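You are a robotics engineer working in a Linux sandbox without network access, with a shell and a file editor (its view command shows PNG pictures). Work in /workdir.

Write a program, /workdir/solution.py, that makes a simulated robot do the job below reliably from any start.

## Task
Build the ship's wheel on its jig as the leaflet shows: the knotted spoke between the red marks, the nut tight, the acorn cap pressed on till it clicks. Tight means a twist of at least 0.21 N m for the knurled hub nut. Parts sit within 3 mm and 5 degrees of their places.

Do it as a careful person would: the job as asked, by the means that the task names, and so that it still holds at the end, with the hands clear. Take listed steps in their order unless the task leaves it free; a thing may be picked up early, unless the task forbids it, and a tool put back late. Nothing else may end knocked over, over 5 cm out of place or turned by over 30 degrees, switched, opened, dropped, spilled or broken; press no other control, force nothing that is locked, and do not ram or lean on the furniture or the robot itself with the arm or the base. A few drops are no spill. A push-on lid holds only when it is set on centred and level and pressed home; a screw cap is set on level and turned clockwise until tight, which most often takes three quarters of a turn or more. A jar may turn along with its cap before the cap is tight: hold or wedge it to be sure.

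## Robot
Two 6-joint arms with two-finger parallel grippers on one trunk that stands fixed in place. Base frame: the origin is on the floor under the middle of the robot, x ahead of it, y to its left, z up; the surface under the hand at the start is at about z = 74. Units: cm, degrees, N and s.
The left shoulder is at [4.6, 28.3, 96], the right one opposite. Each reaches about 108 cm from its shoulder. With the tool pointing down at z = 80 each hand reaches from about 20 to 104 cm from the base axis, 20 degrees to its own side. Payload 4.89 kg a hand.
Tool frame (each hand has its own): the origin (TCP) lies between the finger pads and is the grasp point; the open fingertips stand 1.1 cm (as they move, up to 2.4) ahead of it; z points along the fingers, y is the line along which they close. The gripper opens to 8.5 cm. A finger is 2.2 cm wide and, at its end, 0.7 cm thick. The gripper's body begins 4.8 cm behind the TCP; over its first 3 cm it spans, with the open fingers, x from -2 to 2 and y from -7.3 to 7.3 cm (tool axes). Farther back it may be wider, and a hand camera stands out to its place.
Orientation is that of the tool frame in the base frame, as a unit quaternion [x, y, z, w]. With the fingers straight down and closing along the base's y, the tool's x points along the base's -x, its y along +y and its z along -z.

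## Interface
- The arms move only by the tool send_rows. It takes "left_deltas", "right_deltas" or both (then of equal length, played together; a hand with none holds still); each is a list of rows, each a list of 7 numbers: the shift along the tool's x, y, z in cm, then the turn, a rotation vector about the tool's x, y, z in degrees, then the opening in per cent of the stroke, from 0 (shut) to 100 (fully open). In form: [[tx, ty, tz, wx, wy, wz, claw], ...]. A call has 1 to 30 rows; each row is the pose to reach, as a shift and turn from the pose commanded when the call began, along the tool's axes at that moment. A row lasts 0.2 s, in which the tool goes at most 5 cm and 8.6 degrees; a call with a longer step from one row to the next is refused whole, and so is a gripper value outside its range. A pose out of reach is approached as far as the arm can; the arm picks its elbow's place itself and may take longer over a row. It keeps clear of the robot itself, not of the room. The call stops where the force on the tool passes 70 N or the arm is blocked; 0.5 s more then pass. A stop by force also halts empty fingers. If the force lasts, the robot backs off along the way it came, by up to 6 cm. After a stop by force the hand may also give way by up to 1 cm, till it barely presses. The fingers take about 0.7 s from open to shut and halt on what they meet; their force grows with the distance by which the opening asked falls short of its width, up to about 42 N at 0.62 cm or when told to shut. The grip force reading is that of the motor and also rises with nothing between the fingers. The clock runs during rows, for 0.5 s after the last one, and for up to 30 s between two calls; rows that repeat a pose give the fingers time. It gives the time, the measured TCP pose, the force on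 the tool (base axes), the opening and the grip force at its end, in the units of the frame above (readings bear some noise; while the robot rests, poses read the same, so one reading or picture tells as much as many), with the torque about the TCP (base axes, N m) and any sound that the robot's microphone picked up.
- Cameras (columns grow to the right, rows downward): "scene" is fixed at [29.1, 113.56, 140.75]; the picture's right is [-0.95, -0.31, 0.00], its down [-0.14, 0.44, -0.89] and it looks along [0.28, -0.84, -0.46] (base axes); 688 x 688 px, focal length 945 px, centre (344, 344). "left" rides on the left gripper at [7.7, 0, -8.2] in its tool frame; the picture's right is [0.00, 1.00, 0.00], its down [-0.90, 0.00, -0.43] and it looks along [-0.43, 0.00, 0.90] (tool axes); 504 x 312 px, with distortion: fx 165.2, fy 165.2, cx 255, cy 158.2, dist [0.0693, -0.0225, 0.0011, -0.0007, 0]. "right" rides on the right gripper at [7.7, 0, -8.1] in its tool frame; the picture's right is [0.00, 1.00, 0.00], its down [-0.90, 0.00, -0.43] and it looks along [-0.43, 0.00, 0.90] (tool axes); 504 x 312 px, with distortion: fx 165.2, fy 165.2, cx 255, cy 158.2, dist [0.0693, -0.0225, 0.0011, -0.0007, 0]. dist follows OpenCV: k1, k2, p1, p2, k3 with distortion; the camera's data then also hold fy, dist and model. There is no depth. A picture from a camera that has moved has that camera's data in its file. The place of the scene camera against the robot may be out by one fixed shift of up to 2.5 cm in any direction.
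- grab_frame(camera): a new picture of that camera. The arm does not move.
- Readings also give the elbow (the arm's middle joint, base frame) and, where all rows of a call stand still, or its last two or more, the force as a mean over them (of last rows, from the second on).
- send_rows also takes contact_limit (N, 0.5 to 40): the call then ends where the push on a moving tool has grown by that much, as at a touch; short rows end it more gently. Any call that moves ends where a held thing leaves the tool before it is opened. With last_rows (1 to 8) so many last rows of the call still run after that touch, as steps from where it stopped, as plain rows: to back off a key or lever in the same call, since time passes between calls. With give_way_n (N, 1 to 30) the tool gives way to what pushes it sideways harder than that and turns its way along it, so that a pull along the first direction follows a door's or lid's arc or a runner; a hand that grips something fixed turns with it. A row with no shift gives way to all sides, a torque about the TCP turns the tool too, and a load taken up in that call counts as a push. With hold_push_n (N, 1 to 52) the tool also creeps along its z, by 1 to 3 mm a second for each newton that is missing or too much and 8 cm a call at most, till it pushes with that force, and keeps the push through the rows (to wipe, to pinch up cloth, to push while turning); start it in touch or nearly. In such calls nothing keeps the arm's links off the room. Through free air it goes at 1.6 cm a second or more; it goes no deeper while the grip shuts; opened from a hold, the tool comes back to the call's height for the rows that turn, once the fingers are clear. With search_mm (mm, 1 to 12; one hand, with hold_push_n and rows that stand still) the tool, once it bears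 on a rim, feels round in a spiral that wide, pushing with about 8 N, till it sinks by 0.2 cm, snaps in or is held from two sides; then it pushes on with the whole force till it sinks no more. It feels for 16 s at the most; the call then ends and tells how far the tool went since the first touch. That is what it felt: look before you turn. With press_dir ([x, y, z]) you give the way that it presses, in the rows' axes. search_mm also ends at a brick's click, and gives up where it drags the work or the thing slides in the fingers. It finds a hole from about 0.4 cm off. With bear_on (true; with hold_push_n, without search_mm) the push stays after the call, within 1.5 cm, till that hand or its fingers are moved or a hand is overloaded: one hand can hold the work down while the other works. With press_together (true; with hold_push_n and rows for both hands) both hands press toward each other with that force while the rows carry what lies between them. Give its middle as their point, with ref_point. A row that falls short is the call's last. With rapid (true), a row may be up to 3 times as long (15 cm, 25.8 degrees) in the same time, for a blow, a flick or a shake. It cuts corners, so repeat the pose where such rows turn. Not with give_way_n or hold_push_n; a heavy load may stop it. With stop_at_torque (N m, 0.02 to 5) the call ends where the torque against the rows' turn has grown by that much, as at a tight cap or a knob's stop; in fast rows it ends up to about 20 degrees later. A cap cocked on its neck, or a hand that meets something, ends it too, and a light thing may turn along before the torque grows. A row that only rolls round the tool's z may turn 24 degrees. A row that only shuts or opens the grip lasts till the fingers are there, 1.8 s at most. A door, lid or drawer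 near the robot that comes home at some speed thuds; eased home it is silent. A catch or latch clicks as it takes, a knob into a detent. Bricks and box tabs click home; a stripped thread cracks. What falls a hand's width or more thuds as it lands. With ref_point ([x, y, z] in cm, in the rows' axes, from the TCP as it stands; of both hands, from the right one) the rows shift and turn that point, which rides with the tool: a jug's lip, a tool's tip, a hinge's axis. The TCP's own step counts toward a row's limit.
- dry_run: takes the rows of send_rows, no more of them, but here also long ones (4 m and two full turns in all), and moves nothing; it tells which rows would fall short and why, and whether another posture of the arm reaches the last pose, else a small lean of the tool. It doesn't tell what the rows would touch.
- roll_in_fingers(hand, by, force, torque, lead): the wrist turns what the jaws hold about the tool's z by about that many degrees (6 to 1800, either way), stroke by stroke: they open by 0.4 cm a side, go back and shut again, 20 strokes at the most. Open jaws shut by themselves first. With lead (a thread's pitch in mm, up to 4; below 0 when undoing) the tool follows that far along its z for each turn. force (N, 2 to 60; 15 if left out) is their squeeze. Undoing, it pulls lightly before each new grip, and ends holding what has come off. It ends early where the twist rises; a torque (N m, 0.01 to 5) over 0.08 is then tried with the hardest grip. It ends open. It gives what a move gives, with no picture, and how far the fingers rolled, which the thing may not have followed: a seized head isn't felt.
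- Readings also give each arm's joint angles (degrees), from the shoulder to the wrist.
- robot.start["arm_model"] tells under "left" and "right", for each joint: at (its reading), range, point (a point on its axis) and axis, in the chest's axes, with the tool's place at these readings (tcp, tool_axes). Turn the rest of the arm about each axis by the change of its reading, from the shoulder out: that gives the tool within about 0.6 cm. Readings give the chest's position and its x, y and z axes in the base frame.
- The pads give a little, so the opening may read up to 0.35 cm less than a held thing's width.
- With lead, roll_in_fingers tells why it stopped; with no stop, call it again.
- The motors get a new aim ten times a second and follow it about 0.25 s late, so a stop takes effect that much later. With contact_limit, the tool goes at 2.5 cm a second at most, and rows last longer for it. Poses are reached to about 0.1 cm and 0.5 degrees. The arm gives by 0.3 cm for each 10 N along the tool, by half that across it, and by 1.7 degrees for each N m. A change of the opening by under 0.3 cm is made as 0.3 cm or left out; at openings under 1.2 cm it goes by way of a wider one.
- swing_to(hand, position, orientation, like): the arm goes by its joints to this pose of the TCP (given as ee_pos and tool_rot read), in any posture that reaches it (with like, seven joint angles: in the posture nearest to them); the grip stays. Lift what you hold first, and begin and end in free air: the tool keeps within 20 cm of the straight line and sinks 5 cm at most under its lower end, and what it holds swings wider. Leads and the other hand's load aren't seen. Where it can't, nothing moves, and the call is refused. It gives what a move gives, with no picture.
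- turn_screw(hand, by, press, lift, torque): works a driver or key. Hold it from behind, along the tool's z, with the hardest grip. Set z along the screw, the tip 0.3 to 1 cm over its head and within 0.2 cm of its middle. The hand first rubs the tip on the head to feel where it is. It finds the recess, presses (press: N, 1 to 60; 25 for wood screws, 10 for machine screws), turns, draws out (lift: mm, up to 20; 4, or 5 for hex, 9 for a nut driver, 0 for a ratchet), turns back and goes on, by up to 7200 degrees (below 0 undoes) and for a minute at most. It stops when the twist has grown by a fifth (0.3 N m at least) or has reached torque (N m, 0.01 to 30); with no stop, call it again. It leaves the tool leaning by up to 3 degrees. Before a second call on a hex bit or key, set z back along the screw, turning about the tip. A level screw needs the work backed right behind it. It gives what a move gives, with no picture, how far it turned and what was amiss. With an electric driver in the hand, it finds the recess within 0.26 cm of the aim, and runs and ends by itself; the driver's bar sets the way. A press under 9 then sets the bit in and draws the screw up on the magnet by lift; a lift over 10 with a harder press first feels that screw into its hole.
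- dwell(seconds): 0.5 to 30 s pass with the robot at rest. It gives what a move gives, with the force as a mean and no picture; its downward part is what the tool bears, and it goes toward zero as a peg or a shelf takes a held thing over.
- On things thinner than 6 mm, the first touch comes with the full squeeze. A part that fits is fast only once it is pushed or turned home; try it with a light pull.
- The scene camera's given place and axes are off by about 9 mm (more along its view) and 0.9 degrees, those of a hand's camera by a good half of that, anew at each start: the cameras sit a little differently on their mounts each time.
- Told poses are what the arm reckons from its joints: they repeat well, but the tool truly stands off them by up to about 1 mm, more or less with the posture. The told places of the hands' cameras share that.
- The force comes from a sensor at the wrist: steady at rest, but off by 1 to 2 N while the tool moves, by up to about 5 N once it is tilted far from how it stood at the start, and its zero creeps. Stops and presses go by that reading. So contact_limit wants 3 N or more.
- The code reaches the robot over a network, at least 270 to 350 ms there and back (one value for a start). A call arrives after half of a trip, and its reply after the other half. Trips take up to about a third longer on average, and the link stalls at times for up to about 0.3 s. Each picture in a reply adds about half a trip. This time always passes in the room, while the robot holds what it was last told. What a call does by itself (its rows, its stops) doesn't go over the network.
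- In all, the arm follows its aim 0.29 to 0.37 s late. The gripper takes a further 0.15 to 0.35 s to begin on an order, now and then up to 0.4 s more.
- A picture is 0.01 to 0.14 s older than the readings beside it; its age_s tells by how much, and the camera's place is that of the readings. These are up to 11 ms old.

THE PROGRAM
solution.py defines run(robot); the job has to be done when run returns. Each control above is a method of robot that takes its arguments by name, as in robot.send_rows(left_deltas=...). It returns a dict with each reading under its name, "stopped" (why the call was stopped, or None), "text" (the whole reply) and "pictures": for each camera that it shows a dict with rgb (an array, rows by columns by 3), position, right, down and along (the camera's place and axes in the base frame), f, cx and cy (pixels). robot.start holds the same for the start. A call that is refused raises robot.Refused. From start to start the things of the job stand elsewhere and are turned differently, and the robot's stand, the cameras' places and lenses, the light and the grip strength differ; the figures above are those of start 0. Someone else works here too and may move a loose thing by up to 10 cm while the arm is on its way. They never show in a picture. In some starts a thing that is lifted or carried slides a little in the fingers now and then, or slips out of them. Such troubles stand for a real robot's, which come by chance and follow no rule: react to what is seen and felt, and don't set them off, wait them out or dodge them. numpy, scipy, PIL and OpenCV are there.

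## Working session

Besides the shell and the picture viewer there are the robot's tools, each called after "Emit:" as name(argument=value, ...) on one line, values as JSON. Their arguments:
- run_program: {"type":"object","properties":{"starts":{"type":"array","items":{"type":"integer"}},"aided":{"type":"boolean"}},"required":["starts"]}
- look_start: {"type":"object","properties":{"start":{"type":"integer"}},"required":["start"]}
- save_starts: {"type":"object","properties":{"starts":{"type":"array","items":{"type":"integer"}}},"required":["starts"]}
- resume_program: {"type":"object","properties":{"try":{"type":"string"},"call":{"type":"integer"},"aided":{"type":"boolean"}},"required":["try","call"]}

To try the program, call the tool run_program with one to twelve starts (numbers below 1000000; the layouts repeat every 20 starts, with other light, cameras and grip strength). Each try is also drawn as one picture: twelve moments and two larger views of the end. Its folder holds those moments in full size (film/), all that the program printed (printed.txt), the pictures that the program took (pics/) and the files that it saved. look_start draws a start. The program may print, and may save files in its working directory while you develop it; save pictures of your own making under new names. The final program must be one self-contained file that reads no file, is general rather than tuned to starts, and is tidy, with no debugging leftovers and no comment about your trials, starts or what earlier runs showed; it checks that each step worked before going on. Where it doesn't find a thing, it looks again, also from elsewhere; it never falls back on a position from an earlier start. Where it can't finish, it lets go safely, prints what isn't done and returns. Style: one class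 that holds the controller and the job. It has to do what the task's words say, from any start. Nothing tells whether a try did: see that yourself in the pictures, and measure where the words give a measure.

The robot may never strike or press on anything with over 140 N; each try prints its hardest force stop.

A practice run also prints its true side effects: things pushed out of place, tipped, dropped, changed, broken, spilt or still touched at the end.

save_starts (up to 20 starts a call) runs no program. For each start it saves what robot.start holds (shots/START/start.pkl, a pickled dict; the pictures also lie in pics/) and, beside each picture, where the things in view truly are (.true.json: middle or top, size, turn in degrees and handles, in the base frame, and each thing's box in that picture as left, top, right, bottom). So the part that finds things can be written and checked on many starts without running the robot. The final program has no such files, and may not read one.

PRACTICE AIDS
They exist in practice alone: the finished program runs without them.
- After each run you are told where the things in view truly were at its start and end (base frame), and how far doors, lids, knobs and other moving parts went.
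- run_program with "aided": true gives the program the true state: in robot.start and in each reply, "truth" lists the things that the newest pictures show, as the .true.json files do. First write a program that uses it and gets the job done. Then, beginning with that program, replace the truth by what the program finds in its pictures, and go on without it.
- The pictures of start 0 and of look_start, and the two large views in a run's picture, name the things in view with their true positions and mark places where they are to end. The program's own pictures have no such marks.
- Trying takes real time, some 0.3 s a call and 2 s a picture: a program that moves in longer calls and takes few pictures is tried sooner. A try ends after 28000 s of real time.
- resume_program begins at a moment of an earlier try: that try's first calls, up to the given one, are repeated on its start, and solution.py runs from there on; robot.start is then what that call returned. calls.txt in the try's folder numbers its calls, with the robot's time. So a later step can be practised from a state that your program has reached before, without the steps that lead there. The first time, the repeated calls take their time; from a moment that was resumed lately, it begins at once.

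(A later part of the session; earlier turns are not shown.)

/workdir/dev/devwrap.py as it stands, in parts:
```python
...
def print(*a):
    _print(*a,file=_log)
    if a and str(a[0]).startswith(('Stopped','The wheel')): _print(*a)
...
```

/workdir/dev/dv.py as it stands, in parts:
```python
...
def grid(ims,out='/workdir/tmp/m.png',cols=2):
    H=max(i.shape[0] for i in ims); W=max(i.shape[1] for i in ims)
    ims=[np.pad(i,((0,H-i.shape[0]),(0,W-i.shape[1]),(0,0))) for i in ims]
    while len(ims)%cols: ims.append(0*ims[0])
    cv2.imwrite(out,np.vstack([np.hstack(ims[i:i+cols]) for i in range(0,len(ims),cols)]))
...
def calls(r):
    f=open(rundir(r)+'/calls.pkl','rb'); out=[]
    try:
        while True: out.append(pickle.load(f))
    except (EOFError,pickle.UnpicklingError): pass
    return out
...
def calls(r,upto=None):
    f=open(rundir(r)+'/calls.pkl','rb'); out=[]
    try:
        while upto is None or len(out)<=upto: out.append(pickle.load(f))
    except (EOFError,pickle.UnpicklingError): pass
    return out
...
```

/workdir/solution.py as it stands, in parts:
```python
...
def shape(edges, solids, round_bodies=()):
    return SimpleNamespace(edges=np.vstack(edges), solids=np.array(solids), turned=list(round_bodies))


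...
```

Emit:
run_program(starts=[5000,5013,5002,5014,5004,5017,5006,5009,5008,5010])

```text
start 5000: the program ran to its end; ended at 966 s after 376 calls; force stops 0; side effects: none; picture: runs/031_start5000/film.png
truly, at the start (base frame, cm): knotted king spoke middle [58.0, -25.0, 76.1], turned -90.0 degrees; turned wheel spoke middle [55.8, 35.2, 76.1], turned 90.0 degrees; turned wheel spoke middle [60.7, 35.0, 76.1], turned 90.0 degrees; turned wheel spoke middle [65.6, 35.4, 76.1], turned 90.0 degrees; turned wheel spoke middle [70.5, 35.2, 76.1], turned 90.0 degrees; turned wheel spoke middle [75.4, 35.0, 76.1], turned 90.0 degrees; turned wheel spoke middle [80.3, 35.4, 76.1], turned 90.0 degrees; turned wheel spoke middle [85.2, 35.2, 76.1], turned 90.0 degrees; curved rim piece middle [83.7, -16.5, 76.3], turned 0.0 degrees; curved rim piece middle [83.7, -28.5, 76.3], turned 0.0 degrees; curved rim piece middle [77.5, -16.5, 76.3], turned 0.0 degrees; curved rim piece middle [77.5, -28.5, 76.3], turned 0.0 degrees; curved rim piece middle [71.3, -16.5, 76.3], turned 0.0 degrees; curved rim piece middle [71.3, -28.5, 76.3], turned 0.0 degrees; curved rim piece middle [65.1, -16.5, 76.3], turned 0.0 degrees; curved rim piece middle [65.1, -28.5, 76.3], turned 0.0 degrees
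truly, at the end (base frame, cm): knotted king spoke middle [80.5, 5.0, 78.3], turned 0.0 degrees; turned wheel spoke middle [77.5, 12.0, 78.3], turned 45.0 degrees; turned wheel spoke middle [77.5, -2.0, 78.3], turned -45.0 degrees; turned wheel spoke middle [70.5, 14.9, 78.3], turned 90.0 degrees; turned wheel spoke middle [63.5, 11.9, 78.3], turned 135.0 degrees; turned wheel spoke middle [63.5, -2.0, 78.3], turned -135.0 degrees; turned wheel spoke middle [70.5, -4.9, 78.3], turned -90.0 degrees; turned wheel spoke middle [60.6, 4.9, 78.3], turned -180.0 degrees; curved rim piece middle [80.0, 1.1, 78.5], turned -23.0 degrees; curved rim piece middle [60.9, 8.8, 78.5], turned 158.0 degrees; curved rim piece middle [74.4, -4.6, 78.5], turned -68.0 degrees; curved rim piece middle [66.5, 14.5, 78.5], turned 113.0 degrees; curved rim piece middle [66.6, -4.5, 78.5], turned -113.0 degrees; curved rim piece middle [74.5, 14.5, 78.5], turned 68.0 degrees; curved rim piece middle [80.1, 8.9, 78.5], turned 22.0 degrees; curved rim piece middle [61.0, 1.0, 78.5], turned -157.0 degrees
The wheel is built: the nut is tight and the cap has clicked on.

start 5013: the program ran to its end; ended at 1122 s after 422 calls; force stops 0; side effects: none; picture: runs/031_start5013/film.png
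truly, at the start (base frame, cm): knotted king spoke middle [73.0, -20.0, 76.1], turned -90.0 degrees; turned wheel spoke middle [70.8, 40.2, 76.1], turned 90.0 degrees; turned wheel spoke middle [75.7, 40.0, 76.1], turned 90.0 degrees; turned wheel spoke middle [80.6, 40.4, 76.1], turned 90.0 degrees; turned wheel spoke middle [85.5, 40.2, 76.1], turned 90.0 degrees; turned wheel spoke middle [90.4, 40.0, 76.1], turned 90.0 degrees; turned wheel spoke middle [95.3, 40.4, 76.1], turned 90.0 degrees; turned wheel spoke middle [100.2, 40.2, 76.1], turned 90.0 degrees; curved rim piece middle [98.7, -11.5, 76.3], turned 0.0 degrees; curved rim piece middle [98.7, -23.5, 76.3], turned 0.0 degrees; curved rim piece middle [92.5, -11.5, 76.3], turned 0.0 degrees; curved rim piece middle [92.5, -23.5, 76.3], turned 0.0 degrees; curved rim piece middle [86.3, -11.5, 76.3], turned 0.0 degrees; curved rim piece middle [86.3, -23.5, 76.3], turned 0.0 degrees; curved rim piece middle [80.1, -11.5, 76.3], turned 0.0 degrees; curved rim piece middle [80.1, -23.5, 76.3], turned 0.0 degrees
truly, at the end (base frame, cm): knotted king spoke middle [95.4, 10.0, 78.3], turned 0.0 degrees; turned wheel spoke middle [85.4, 19.9, 78.3], turned 90.0 degrees; turned wheel spoke middle [92.4, 17.0, 78.3], turned 45.0 degrees; turned wheel spoke middle [85.5, 0.0, 78.3], turned -90.0 degrees; turned wheel spoke middle [78.5, 3.0, 78.3], turned -135.0 degrees; turned wheel spoke middle [75.5, 9.9, 78.3], turned -180.0 degrees; turned wheel spoke middle [78.4, 16.9, 78.3], turned 135.0 degrees; turned wheel spoke middle [92.5, 3.0, 78.3], turned -45.0 degrees; curved rim piece middle [89.4, 19.5, 78.5], turned 68.0 degrees; curved rim piece middle [95.0, 6.1, 78.5], turned -21.0 degrees; curved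 rim piece middle [89.5, 0.5, 78.5], turned -67.0 degrees; curved rim piece middle [75.8, 13.8, 78.5], turned 158.0 degrees; curved rim piece middle [81.5, 0.4, 78.5], turned -113.0 degrees; curved rim piece middle [81.3, 19.5, 78.5], turned 113.0 degrees; curved rim piece middle [94.9, 14.0, 78.5], turned 23.0 degrees; curved rim piece middle [75.9, 5.9, 78.5], turned -157.0 degrees
The wheel is built: the nut is tight and the cap has clicked on.

start 5002: the program ran to its end; ended at 1103 s after 407 calls; force stops 0; side effects: none; picture: runs/031_start5002/film.png
truly, at the start (base frame, cm): knotted king spoke middle [58.0, -25.0, 76.1], turned -90.0 degrees; turned wheel spoke middle [55.8, 35.2, 76.1], turned 90.0 degrees; turned wheel spoke middle [60.7, 35.0, 76.1], turned 90.0 degrees; turned wheel spoke middle [65.6, 35.4, 76.1], turned 90.0 degrees; turned wheel spoke middle [70.5, 35.2, 76.1], turned 90.0 degrees; turned wheel spoke middle [75.4, 35.0, 76.1], turned 90.0 degrees; turned wheel spoke middle [80.3, 35.4, 76.1], turned 90.0 degrees; turned wheel spoke middle [85.2, 35.2, 76.1], turned 90.0 degrees; curved rim piece middle [83.7, -16.5, 76.3], turned 0.0 degrees; curved rim piece middle [83.7, -28.5, 76.3], turned 0.0 degrees; curved rim piece middle [77.5, -16.5, 76.3], turned 0.0 degrees; curved rim piece middle [77.5, -28.5, 76.3], turned 0.0 degrees; curved rim piece middle [71.3, -16.5, 76.3], turned 0.0 degrees; curved rim piece middle [71.3, -28.5, 76.3], turned 0.0 degrees; curved rim piece middle [65.1, -16.5, 76.3], turned 0.0 degrees; curved rim piece middle [65.4, -27.5, 76.3], turned -174.0 degrees
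truly, at the end (base frame, cm): knotted king spoke middle [80.3, 4.7, 78.3], turned -1.0 degrees; turned wheel spoke middle [63.5, 12.1, 78.3], turned 134.0 degrees; turned wheel spoke middle [60.4, 5.1, 78.3], turned 179.0 degrees; turned wheel spoke middle [77.2, -2.3, 78.3], turned -46.0 degrees; turned wheel spoke middle [63.2, -1.9, 78.3], turned -136.0 degrees; turned wheel spoke middle [70.1, -5.0, 78.3], turned -91.0 degrees; turned wheel spoke middle [70.6, 14.8, 78.3], turned 89.0 degrees; turned wheel spoke middle [77.5, 11.8, 78.3], turned 44.0 degrees; curved rim piece middle [66.1, -4.5, 78.5], turned -114.0 degrees; curved rim piece middle [74.5, 14.4, 78.5], turned 66.0 degrees; curved rim piece middle [79.9, 8.7, 78.5], turned 21.0 degrees; curved rim piece middle [66.6, 14.5, 78.5], turned 111.0 degrees; curved rim piece middle [74.1, -4.7, 78.5], turned -69.0 degrees; curved rim piece middle [60.7, 1.2, 78.5], turned -159.0 degrees; curved rim piece middle [79.8, 0.8, 78.5], turned -24.0 degrees; curved rim piece middle [60.9, 9.0, 78.5], turned 156.0 degrees
The wheel is built: the nut is tight and the cap has clicked on.

start 5014: the program ran to its end; ended at 1567 s after 652 calls; force stops 0; side effects: none; picture: runs/031_start5014/film.png
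truly, at the start (base frame, cm): knotted king spoke middle [73.0, -40.0, 76.1], turned -90.0 degrees; turned wheel spoke middle [70.8, 20.2, 76.1], turned 90.0 degrees; turned wheel spoke middle [75.7, 20.0, 76.1], turned 90.0 degrees; turned wheel spoke middle [80.6, 20.4, 76.1], turned 90.0 degrees; turned wheel spoke middle [85.7, 18.9, 76.1], turned 101.0 degrees; turned wheel spoke middle [90.4, 20.0, 76.1], turned 90.0 degrees; turned wheel spoke middle [95.3, 20.4, 76.1], turned 90.0 degrees; turned wheel spoke middle [100.2, 20.2, 76.1], turned 90.0 degrees; curved rim piece middle [98.7, -31.5, 76.3], turned 0.0 degrees; curved rim piece middle [98.7, -43.5, 76.3], turned 0.0 degrees; curved rim piece middle [92.5, -31.5, 76.3], turned 0.0 degrees; curved rim piece middle [92.5, -43.5, 76.3], turned 0.0 degrees; curved rim piece middle [86.3, -31.5, 76.3], turned 0.0 degrees; curved rim piece middle [86.3, -43.5, 76.3], turned 0.0 degrees; curved rim piece middle [80.1, -31.5, 76.3], turned 0.0 degrees; curved rim piece middle [80.1, -43.5, 76.3], turned 0.0 degrees
truly, at the end (base frame, cm): knotted king spoke middle [95.5, -10.0, 78.3], turned 0.0 degrees; turned wheel spoke middle [85.5, -20.0, 78.3], turned -90.0 degrees; turned wheel spoke middle [92.5, -3.0, 78.3], turned 45.0 degrees; turned wheel spoke middle [78.5, -17.0, 78.3], turned -135.0 degrees; turned wheel spoke middle [75.6, -10.1, 78.3], turned 180.0 degrees; turned wheel spoke middle [78.5, -3.0, 78.3], turned 135.0 degrees; turned wheel spoke middle [85.5, -0.1, 78.3], turned 90.0 degrees; turned wheel spoke middle [92.5, -17.1, 78.3], turned -45.0 degrees; curved rim piece middle [95.0, -14.1, 78.5], turned -23.0 degrees; curved rim piece middle [95.0, -6.1, 78.5], turned 23.0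 degrees; curved rim piece middle [81.5, -19.6, 78.5], turned -113.0 degrees; curved rim piece middle [89.4, -0.5, 78.5], turned 68.0 degrees; curved rim piece middle [76.0, -14.0, 78.5], turned -158.0 degrees; curved rim piece middle [81.5, -0.5, 78.5], turned 113.0 degrees; curved rim piece middle [89.4, -19.6, 78.5], turned -68.0 degrees; curved rim piece middle [75.9, -6.2, 78.5], turned 158.0 degrees
The rim piece has slipped out of the fingers.
The cap can't be seated as it is held, so it is laid down to be taken anew.
The cap has slipped out of the fingers.
Stopped: too many moves in a row went wrong. Not done: cap.

start 5004: the program ran to its end; ended at 967 s after 378 calls; force stops 0; side effects: none; picture: runs/031_start5004/film.png
truly, at the start (base frame, cm): knotted king spoke middle [58.0, -35.0, 76.1], turned -90.0 degrees; turned wheel spoke middle [55.8, 25.2, 76.1], turned 90.0 degrees; turned wheel spoke middle [60.7, 25.0, 76.1], turned 90.0 degrees; turned wheel spoke middle [65.6, 25.4, 76.1], turned 90.0 degrees; turned wheel spoke middle [70.5, 25.2, 76.1], turned 90.0 degrees; turned wheel spoke middle [75.4, 25.0, 76.1], turned 90.0 degrees; turned wheel spoke middle [80.3, 25.4, 76.1], turned 90.0 degrees; turned wheel spoke middle [85.2, 25.2, 76.1], turned 90.0 degrees; curved rim piece middle [83.7, -26.5, 76.3], turned 0.0 degrees; curved rim piece middle [83.7, -38.5, 76.3], turned 0.0 degrees; curved rim piece middle [77.5, -26.5, 76.3], turned 0.0 degrees; curved rim piece middle [77.5, -38.5, 76.3], turned 0.0 degrees; curved rim piece middle [71.3, -26.5, 76.3], turned 0.0 degrees; curved rim piece middle [71.3, -38.5, 76.3], turned 0.0 degrees; curved rim piece middle [65.1, -26.5, 76.3], turned 0.0 degrees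; curved rim piece middle [64.5, -39.4, 76.3], turned -31.0 degrees
truly, at the end (base frame, cm): knotted king spoke middle [80.4, -5.0, 78.3], turned 0.0 degrees; turned wheel spoke middle [70.4, -14.9, 78.3], turned -90.0 degrees; turned wheel spoke middle [77.4, -12.0, 78.3], turned -45.0 degrees; turned wheel spoke middle [77.4, 2.0, 78.3], turned 45.0 degrees; turned wheel spoke middle [63.4, -12.0, 78.3], turned -135.0 degrees; turned wheel spoke middle [60.5, -4.9, 78.3], turned 180.0 degrees; turned wheel spoke middle [63.5, 2.1, 78.3], turned 135.0 degrees; turned wheel spoke middle [70.5, 4.9, 78.3], turned 89.0 degrees; curved rim piece middle [79.9, -1.1, 78.5], turned 23.0 degrees; curved rim piece middle [74.4, 4.5, 78.5], turned 67.0 degrees; curved rim piece middle [66.3, -14.5, 78.5], turned -113.0 degrees; curved rim piece middle [66.5, 4.5, 78.5], turned 112.0 degrees; curved rim piece middle [79.9, -8.9, 78.5], turned -22.0 degrees; curved rim piece middle [60.9, -1.0, 78.5], turned 157.0 degrees; curved rim piece middle [74.3, -14.5, 78.5], turned -68.0 degrees; curved rim piece middle [60.8, -8.8, 78.5], turned -158.0 degrees
The wheel is built: the nut is tight and the cap has clicked on.

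start 5017: the program ran to its end; ended at 1102 s after 407 calls; force stops 0; side effects: none; picture: runs/031_start5017/film.png
truly, at the start (base frame, cm): knotted king spoke middle [73.0, -35.0, 76.1], turned -90.0 degrees; turned wheel spoke middle [70.8, 25.2, 76.1], turned 90.0 degrees; turned wheel spoke middle [75.7, 25.0, 76.1], turned 90.0 degrees; turned wheel spoke middle [80.6, 25.4, 76.1], turned 90.0 degrees; turned wheel spoke middle [85.5, 25.2, 76.1], turned 90.0 degrees; turned wheel spoke middle [90.4, 25.0, 76.1], turned 90.0 degrees; turned wheel spoke middle [95.3, 25.4, 76.1], turned 90.0 degrees; turned wheel spoke middle [100.2, 25.2, 76.1], turned 90.0 degrees; curved rim piece middle [98.7, -26.5, 76.3], turned 0.0 degrees; curved rim piece middle [98.7, -38.5, 76.3], turned 0.0 degrees; curved rim piece middle [92.5, -26.5, 76.3], turned 0.0 degrees; curved rim piece middle [92.5, -38.5, 76.3], turned 0.0 degrees; curved rim piece middle [86.3, -26.5, 76.3], turned 0.0 degrees; curved rim piece middle [86.3, -38.5, 76.3], turned 0.0 degrees; curved rim piece middle [80.1, -26.5, 76.3], turned 0.0 degrees; curved rim piece middle [80.1, -38.5, 76.3], turned 0.0 degrees
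truly, at the end (base frame, cm): knotted king spoke middle [95.4, -4.9, 78.3], turned 0.0 degrees; turned wheel spoke middle [92.5, -12.0, 78.3], turned -45.0 degrees; turned wheel spoke middle [92.3, 2.0, 78.3], turned 46.0 degrees; turned wheel spoke middle [78.4, 1.9, 78.3], turned 136.0 degrees; turned wheel spoke middle [78.5, -12.1, 78.3], turned -135.0 degrees; turned wheel spoke middle [85.4, 4.9, 78.3], turned 90.0 degrees; turned wheel spoke middle [75.6, -5.1, 78.3], turned -180.0 degrees; turned wheel spoke middle [85.5, -14.9, 78.3], turned -90.0 degrees; curved rim piece middle [95.0, -9.0, 78.5], turned -23.0 degrees; curved rim piece middle [89.4, -14.6, 78.5], turned -67.0 degrees; curved rim piece middle [81.6, -14.6, 78.5], turned -113.0 degrees; curved rim piece middle [89.3, 4.5, 78.5], turned 68.0 degrees; curved rim piece middle [76.0, -9.0, 78.5], turned -158.0 degrees; curved rim piece middle [81.5, 4.4, 78.5], turned 113.0 degrees; curved rim piece middle [94.9, -1.0, 78.5], turned 23.0 degrees; curved rim piece middle [76.0, -1.1, 78.5], turned 158.0 degrees
The wheel is built: the nut is tight and the cap has clicked on.

start 5006: the program ran to its end; ended at 997 s after 365 calls; force stops 0; side effects: none; picture: runs/031_start5006/film.png
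truly, at the start (base frame, cm): knotted king spoke middle [58.0, -25.0, 76.1], turned -90.0 degrees; turned wheel spoke middle [55.8, 35.2, 76.1], turned 90.0 degrees; turned wheel spoke middle [60.7, 35.0, 76.1], turned 90.0 degrees; turned wheel spoke middle [65.6, 35.4, 76.1], turned 90.0 degrees; turned wheel spoke middle [70.5, 35.2, 76.1], turned 90.0 degrees; turned wheel spoke middle [75.4, 35.0, 76.1], turned 90.0 degrees; turned wheel spoke middle [80.3, 35.4, 76.1], turned 90.0 degrees; turned wheel spoke middle [85.2, 35.2, 76.1], turned 90.0 degrees; curved rim piece middle [83.7, -16.5, 76.3], turned 0.0 degrees; curved rim piece middle [83.7, -28.5, 76.3], turned 0.0 degrees; curved rim piece middle [77.5, -16.5, 76.3], turned 0.0 degrees; curved rim piece middle [77.5, -28.5, 76.3], turned 0.0 degrees; curved rim piece middle [71.3, -16.5, 76.3], turned 0.0 degrees; curved rim piece middle [71.3, -28.5, 76.3], turned 0.0 degrees; curved rim piece middle [65.1, -16.5, 76.3], turned 0.0 degrees; curved rim piece middle [65.1, -28.5, 76.3], turned 0.0 degrees
truly, at the end (base frame, cm): knotted king spoke middle [80.4, 4.9, 78.3], turned 0.0 degrees; turned wheel spoke middle [77.4, 11.9, 78.3], turned 45.0 degrees; turned wheel spoke middle [70.5, 14.7, 78.3], turned 90.0 degrees; turned wheel spoke middle [70.4, -5.0, 78.3], turned -90.0 degrees; turned wheel spoke middle [77.4, -2.1, 78.3], turned -45.0 degrees; turned wheel spoke middle [63.5, 11.8, 78.3], turned 135.0 degrees; turned wheel spoke middle [60.5, 4.9, 78.3], turned 180.0 degrees; turned wheel spoke middle [63.5, -2.1, 78.3], turned -135.0 degrees; curved rim piece middle [79.9, 8.8, 78.5], turned 22.0 degrees; curved rim piece middle [74.4, 14.4, 78.5], turned 67.0 degrees; curved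 rim piece middle [66.5, -4.6, 78.5], turned -113.0 degrees; curved rim piece middle [60.9, 8.7, 78.5], turned 157.0 degrees; curved rim piece middle [74.4, -4.7, 78.5], turned -68.0 degrees; curved rim piece middle [66.6, 14.4, 78.5], turned 113.0 degrees; curved rim piece middle [79.9, 0.9, 78.5], turned -22.0 degrees; curved rim piece middle [60.9, 0.9, 78.5], turned -157.0 degrees
The wheel is built: the nut is tight and the cap has clicked on.

start 5009: the program ran to its end; ended at 1113 s after 420 calls; force stops 0; side effects: none; picture: runs/031_start5009/film.png
truly, at the start (base frame, cm): knotted king spoke middle [68.0, -20.0, 76.1], turned -90.0 degrees; turned wheel spoke middle [65.8, 40.2, 76.1], turned 90.0 degrees; turned wheel spoke middle [70.7, 40.0, 76.1], turned 90.0 degrees; turned wheel spoke middle [75.6, 40.4, 76.1], turned 90.0 degrees; turned wheel spoke middle [80.5, 40.2, 76.1], turned 90.0 degrees; turned wheel spoke middle [85.4, 40.0, 76.1], turned 90.0 degrees; turned wheel spoke middle [90.3, 40.4, 76.1], turned 90.0 degrees; turned wheel spoke middle [95.2, 40.2, 76.1], turned 90.0 degrees; curved rim piece middle [93.7, -11.5, 76.3], turned 0.0 degrees; curved rim piece middle [93.7, -23.5, 76.3], turned 0.0 degrees; curved rim piece middle [87.5, -11.5, 76.3], turned 0.0 degrees; curved rim piece middle [87.5, -23.5, 76.3], turned 0.0 degrees; curved rim piece middle [81.3, -11.5, 76.3], turned 0.0 degrees; curved rim piece middle [81.3, -23.5, 76.3], turned 0.0 degrees; curved rim piece middle [75.1, -11.5, 76.3], turned 0.0 degrees; curved rim piece middle [76.4, -23.7, 76.3], turned -3.0 degrees
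truly, at the end (base frame, cm): knotted king spoke middle [90.3, 10.0, 78.3], turned 1.0 degrees; turned wheel spoke middle [87.2, 16.9, 78.3], turned 46.0 degrees; turned wheel spoke middle [80.1, 19.8, 78.3], turned 91.0 degrees; turned wheel spoke middle [70.4, 9.7, 78.3], turned -179.0 degrees; turned wheel spoke middle [73.2, 16.7, 78.3], turned 136.0 degrees; turned wheel spoke middle [87.4, 3.0, 78.3], turned -44.0 degrees; turned wheel spoke middle [80.5, 0.0, 78.3], turned -89.0 degrees; turned wheel spoke middle [73.5, 2.8, 78.3], turned -134.0 degrees; curved rim piece middle [89.9, 6.1, 78.5], turned -22.0 degrees; curved rim piece middle [76.2, 19.3, 78.5], turned 114.0 degrees; curved rim piece middle [84.5, 0.4, 78.5], turned -67.0 degrees; curved rim piece middle [70.9, 5.8, 78.5], turned -156.0 degrees; curved rim piece middle [84.0, 19.4, 78.5], turned 68.0 degrees; curved rim piece middle [70.7, 13.6, 78.5], turned 159.0 degrees; curved rim piece middle [89.7, 14.0, 78.5], turned 24.0 degrees; curved rim piece middle [76.5, 0.3, 78.5], turned -112.0 degrees
The spoke has slipped out of the fingers.
The spoke has slipped out of the fingers.
The wheel is built: the nut is tight and the cap has clicked on.

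start 5008: the program ran to its end; ended at 944 s after 363 calls; force stops 0; side effects: none; picture: runs/031_start5008/film.png
truly, at the start (base frame, cm): knotted king spoke middle [63.0, -35.0, 76.1], turned -90.0 degrees; turned wheel spoke middle [60.8, 25.2, 76.1], turned 90.0 degrees; turned wheel spoke middle [65.7, 25.0, 76.1], turned 90.0 degrees; turned wheel spoke middle [70.6, 25.4, 76.1], turned 90.0 degrees; turned wheel spoke middle [74.6, 21.2, 76.1], turned -84.0 degrees; turned wheel spoke middle [80.4, 25.0, 76.1], turned 90.0 degrees; turned wheel spoke middle [85.3, 25.4, 76.1], turned 90.0 degrees; turned wheel spoke middle [90.2, 25.2, 76.1], turned 90.0 degrees; curved rim piece middle [88.7, -26.5, 76.3], turned 0.0 degrees; curved rim piece middle [88.7, -38.5, 76.3], turned 0.0 degrees; curved rim piece middle [82.5, -26.5, 76.3], turned 0.0 degrees; curved rim piece middle [82.5, -38.5, 76.3], turned 0.0 degrees; curved rim piece middle [76.3, -26.5, 76.3], turned 0.0 degrees; curved rim piece middle [76.3, -38.5, 76.3], turned 0.0 degrees; curved rim piece middle [70.1, -26.5, 76.3], turned 0.0 degrees; curved rim piece middle [69.0, -39.5, 76.3], turned -154.0 degrees
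truly, at the end (base frame, cm): knotted king spoke middle [85.5, -5.1, 78.3], turned 0.0 degrees; turned wheel spoke middle [75.5, -14.9, 78.3], turned -90.0 degrees; turned wheel spoke middle [68.5, 2.0, 78.3], turned 135.0 degrees; turned wheel spoke middle [82.5, -12.1, 78.3], turned -45.0 degrees; turned wheel spoke middle [65.6, -5.0, 78.3], turned -180.0 degrees; turned wheel spoke middle [82.5, 1.9, 78.3], turned 45.0 degrees; turned wheel spoke middle [68.5, -12.0, 78.3], turned -135.0 degrees; turned wheel spoke middle [75.5, 4.8, 78.3], turned 90.0 degrees; curved rim piece middle [79.5, 4.4, 78.5], turned 67.0 degrees; curved rim piece middle [71.6, 4.5, 78.5], turned 112.0 degrees; curved rim piece middle [66.0, -9.0, 78.5], turned -157.0 degrees; curved rim piece middle [66.0, -1.1, 78.5], turned 157.0 degrees; curved rim piece middle [85.0, -9.0, 78.5], turned -23.0 degrees; curved rim piece middle [85.0, -1.2, 78.5], turned 22.0 degrees; curved rim piece middle [71.6, -14.6, 78.5], turned -113.0 degrees; curved rim piece middle [79.5, -14.5, 78.5], turned -67.0 degrees
The wheel is built: the nut is tight and the cap has clicked on.

start 5010: the program ran to its end; ended at 1194 s after 472 calls; force stops 0; side effects: none; picture: runs/031_start5010/film.png
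truly, at the start (base frame, cm): knotted king spoke middle [68.0, -30.0, 76.1], turned -90.0 degrees; turned wheel spoke middle [66.1, 28.9, 76.1], turned -86.0 degrees; turned wheel spoke middle [70.7, 30.0, 76.1], turned 90.0 degrees; turned wheel spoke middle [75.6, 30.4, 76.1], turned 90.0 degrees; turned wheel spoke middle [80.5, 30.2, 76.1], turned 90.0 degrees; turned wheel spoke middle [85.4, 30.0, 76.1], turned 90.0 degrees; turned wheel spoke middle [90.3, 30.4, 76.1], turned 90.0 degrees; turned wheel spoke middle [95.2, 30.2, 76.1], turned 90.0 degrees; curved rim piece middle [93.7, -21.5, 76.3], turned 0.0 degrees; curved rim piece middle [93.7, -33.5, 76.3], turned 0.0 degrees; curved rim piece middle [87.5, -21.5, 76.3], turned 0.0 degrees; curved rim piece middle [87.5, -33.5, 76.3], turned 0.0 degrees; curved rim piece middle [81.3, -21.5, 76.3], turned 0.0 degrees; curved rim piece middle [81.3, -33.5, 76.3], turned 0.0 degrees; curved rim piece middle [74.5, -22.8, 76.3], turned 141.0 degrees; curved rim piece middle [74.5, -34.4, 76.3], turned -27.0 degrees
truly, at the end (base frame, cm): knotted king spoke middle [90.5, 0.0, 78.3], turned -1.0 degrees; turned wheel spoke middle [80.7, 10.1, 78.3], turned 89.0 degrees; turned wheel spoke middle [87.7, 7.1, 78.3], turned 44.0 degrees; turned wheel spoke middle [73.7, 7.4, 78.3], turned 134.0 degrees; turned wheel spoke middle [80.3, -9.7, 78.3], turned -91.0 degrees; turned wheel spoke middle [73.4, -6.6, 78.3], turned -136.0 degrees; turned wheel spoke middle [87.3, -6.9, 78.3], turned -46.0 degrees; turned wheel spoke middle [70.6, 0.4, 78.3], turned 179.0 degrees; curved rim piece middle [84.2, -9.4, 78.5], turned -69.0 degrees; curved rim piece middle [70.9, -3.5, 78.5], turned -159.0 degrees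; curved rim piece middle [76.4, -9.2, 78.5], turned -114.0 degrees; curved rim piece middle [76.7, 9.8, 78.5], turned 112.0 degrees; curved rim piece middle [90.2, 3.9, 78.5], turned 21.0 degrees; curved rim piece middle [71.0, 4.3, 78.5], turned 157.0 degrees; curved rim piece middle [84.7, 9.7, 78.5], turned 67.0 degrees; curved rim piece middle [90.0, -3.9, 78.5], turned -24.0 degrees
The spoke can't be seated as it is held, so it is laid down to be taken anew.
The spoke can't be seated as it is held, so it is laid down to be taken anew.
The wheel is built: the nut is tight and the cap has clicked on.
```

```bash
cd /workdir/runs; ls 031_start5014 031_start5014/film; ls 031_start5014/pics | wc -l; ls 031_start5014/pics | tail -8; cat 031_start5014/printed.txt; head -5 031_start5014/calls.txt
```

```text
031_start5014:
calls.txt
film
film.png
pics
printed.txt
solution.py

031_start5014/film:
00_0s.png
01_50s.png
02_86s.png
03_145s.png
04_212s.png
05_354s.png
06_510s.png
07_744s.png
08_878s.png
09_1128s.png
10_1334s.png
11_1567s.png
342
694_left.json
694_left.png
696_left.json
696_left.png
698_left.json
698_left.png
700_left.json
700_left.png
The rim piece has slipped out of the fingers.
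The cap can't be seated as it is held, so it is laid down to be taken anew.
The cap has slipped out of the fingers.
Stopped: too many moves in a row went wrong. Not done: cap.
1 2.5 s send_rows
2 6.0 s send_rows
3 6.3 s grab_frame
4 11.3 s send_rows
5 11.7 s grab_frame
```

View /workdir/runs/031_start5014/film.png

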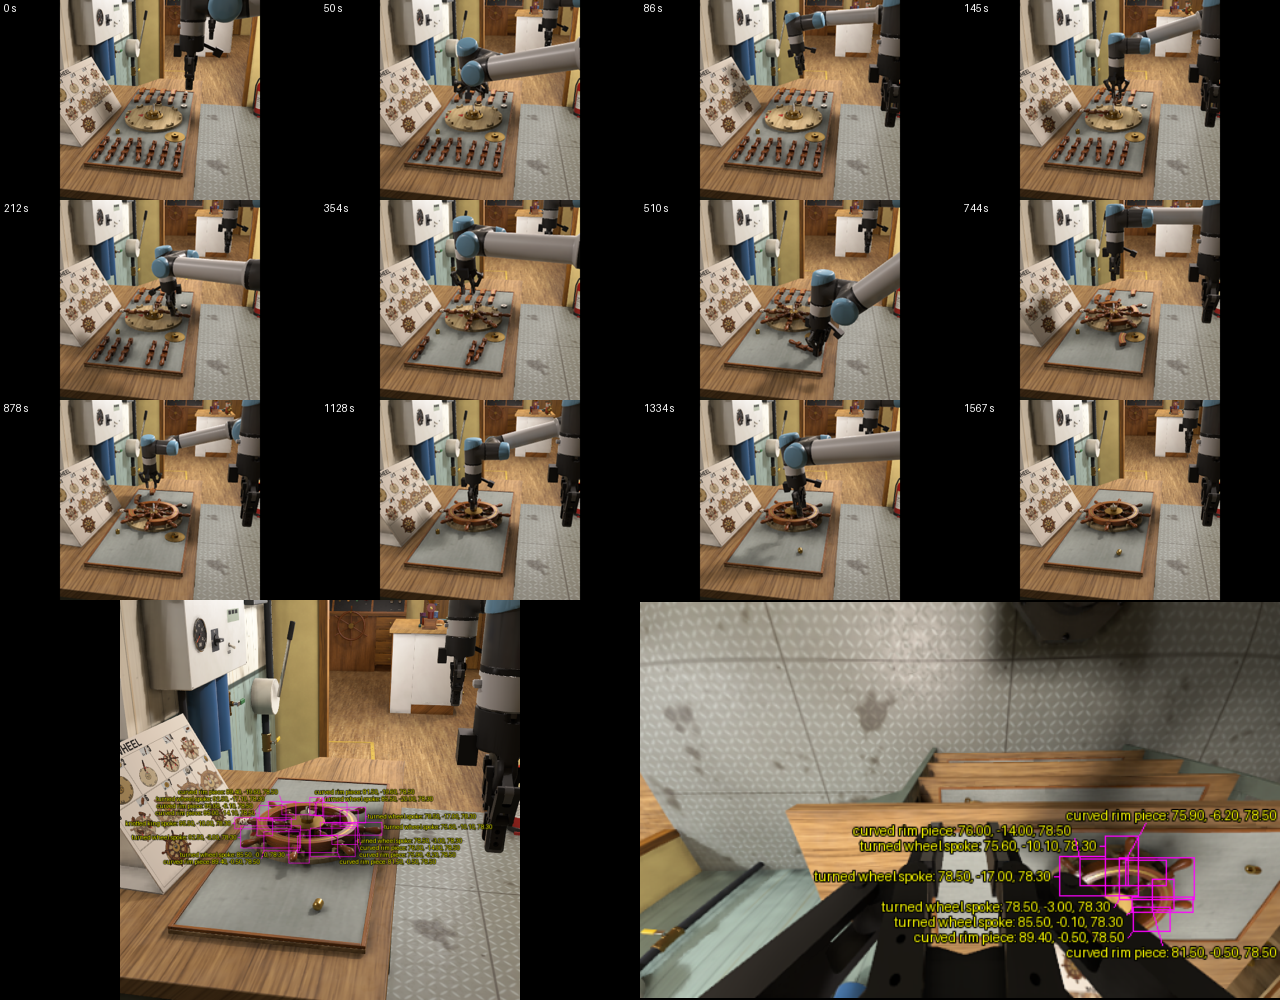

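```bash
cd /workdir/dev; python3 - <<'E'
import glob,cv2,numpy as np,json,os
from dv import grid
d='/workdir/runs/031_start5014'
F=sorted(glob.glob(d+'/pics/*.png'),key=lambda f:int(os.path.basename(f).split('_')[0]))
print([os.path.basename(f)[:-4] for f in F[-62:]])
print(open(F[-1][:-3]+'json').read()[:700])
L=open(d+'/calls.txt').read().split('\n'); print([l for l in L if 'roll' in l], len(L))
ims=[]
for f in F[-56:]:
    im=cv2.imread(f)[40:270,110:400]; im=cv2.resize(im,None,fx=.75,fy=.75,interpolation=cv2.INTER_AREA); cv2.putText(im,os.path.basename(f)[:5],(3,14),0,.5,(0,255,0),1); ims.append(im)
grid(ims,cols=8)
E
```

```text
['456_right', '458_right', '465_right', '467_right', '473_right', '475_right', '481_right', '484_right', '490_right', '492_right', '502_right', '507_left', '513_left', '517_left', '522_right', '528_right', '530_right', '534_right', '538_right', '540_right', '547_right', '549_right', '551_right', '553_right', '555_right', '557_right', '572_left', '574_left', '577_left', '579_left', '581_left', '583_left', '596_left', '598_left', '600_left', '602_left', '604_left', '606_left', '620_left', '622_left', '624_left', '626_left', '628_left', '630_left', '643_left', '645_left', '647_left', '649_left', '651_left', '653_left', '667_left', '669_left', '671_left', '673_left', '675_left', '677_left', '690_left', '692_left', '694_left', '696_left', '698_left', '700_left']
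{"position": [70.8, 21.35, 89.57], "right": [0.1859, 0.9826, -0.004], "down": [0.8881, -0.1662, 0.4284], "along": [0.4203, -0.0832, -0.9035], "f": 165.2, "cx": 255.0, "cy": 158.2, "fy": 165.2, "dist": [0.0693, -0.0225, 0.0011, -0.0007, 0], "model": "radial", "age_s": 0.018}
['441 1060.9 s roll_in_fingers', '442 1127.9 s roll_in_fingers', '443 1166.9 s roll_in_fingers'] 653
```

View /workdir/tmp/m.png

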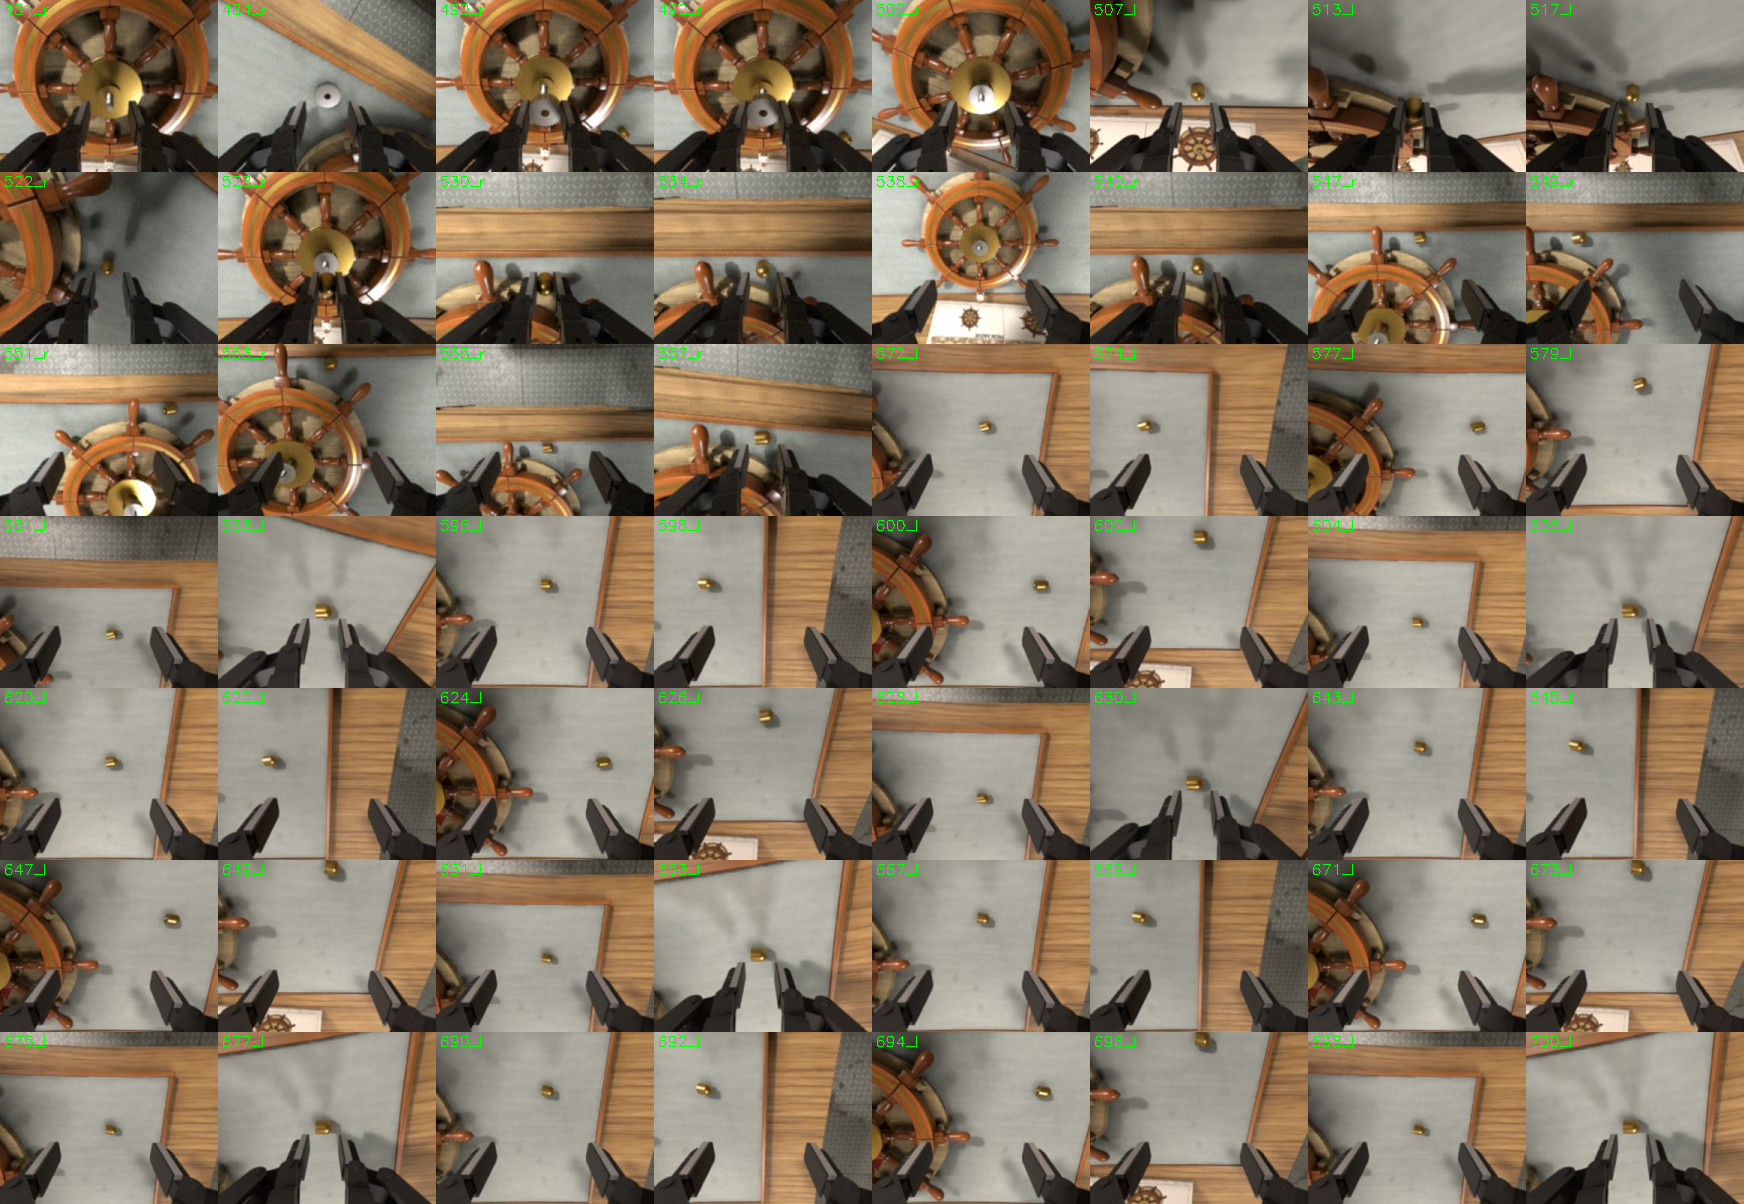

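```bash
cd /workdir/dev && cp ../solution.py ../tmp/solution_031.py; rm -rf ../tmp/dev_bak5; mkdir ../tmp/dev_bak5; cp p[0-9]_*.py ../tmp/dev_bak5/; ls -l --time-style=full-iso ../runs/031_*/film.png | awk '{print $7,$9}'; python3 - <<'E'
import glob,cv2,numpy as np,os
from dv import grid
ims=[]
for d in sorted(glob.glob('/workdir/runs/031_*')):
    im=cv2.imread(sorted(glob.glob(d+'/film/*.png'))[-1])
    hsv=im.astype(int); 
    f=cv2.imread(d+'/film.png')[600:,120:520].astype(int); m=(f[...,0]>200)&(f[...,2]>200)&(f[...,1]<80); ys,xs=np.nonzero(m)
    s=im.shape[0]/400; cy,cx=int((ys.min()+ys.max())/2*s),int((xs.min()+xs.max())/2*s)
    c=cv2.resize(im[max(cy-70,0):cy+70,max(cx-105,0):cx+105],None,fx=2,fy=2,interpolation=cv2.INTER_CUBIC); cv2.putText(c,d[-4:],(3,18),0,.7,(0,255,0),2); ims.append(c)
d='/workdir/runs/031_start5014/pics/'
for n in ('528','530'):
    c=cv2.resize(cv2.imread(d+n+'_right.png')[150:220,202:307],None,fx=4,fy=4,interpolation=cv2.INTER_CUBIC); cv2.putText(c,n,(3,18),0,.7,(0,255,0),2); ims.append(c)
grid(ims,cols=4)
E
```

```text
00:00:00.000000000 ../runs/031_start5000/film.png
00:00:00.000000000 ../runs/031_start5002/film.png
00:00:00.000000000 ../runs/031_start5004/film.png
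00:00:00.000000000 ../runs/031_start5006/film.png
00:00:00.000000000 ../runs/031_start5008/film.png
00:00:00.000000000 ../runs/031_start5009/film.png
00:00:00.000000000 ../runs/031_start5010/film.png
00:00:00.000000000 ../runs/031_start5013/film.png
00:00:00.000000000 ../runs/031_start5014/film.png
00:00:00.000000000 ../runs/031_start5017/film.png
```

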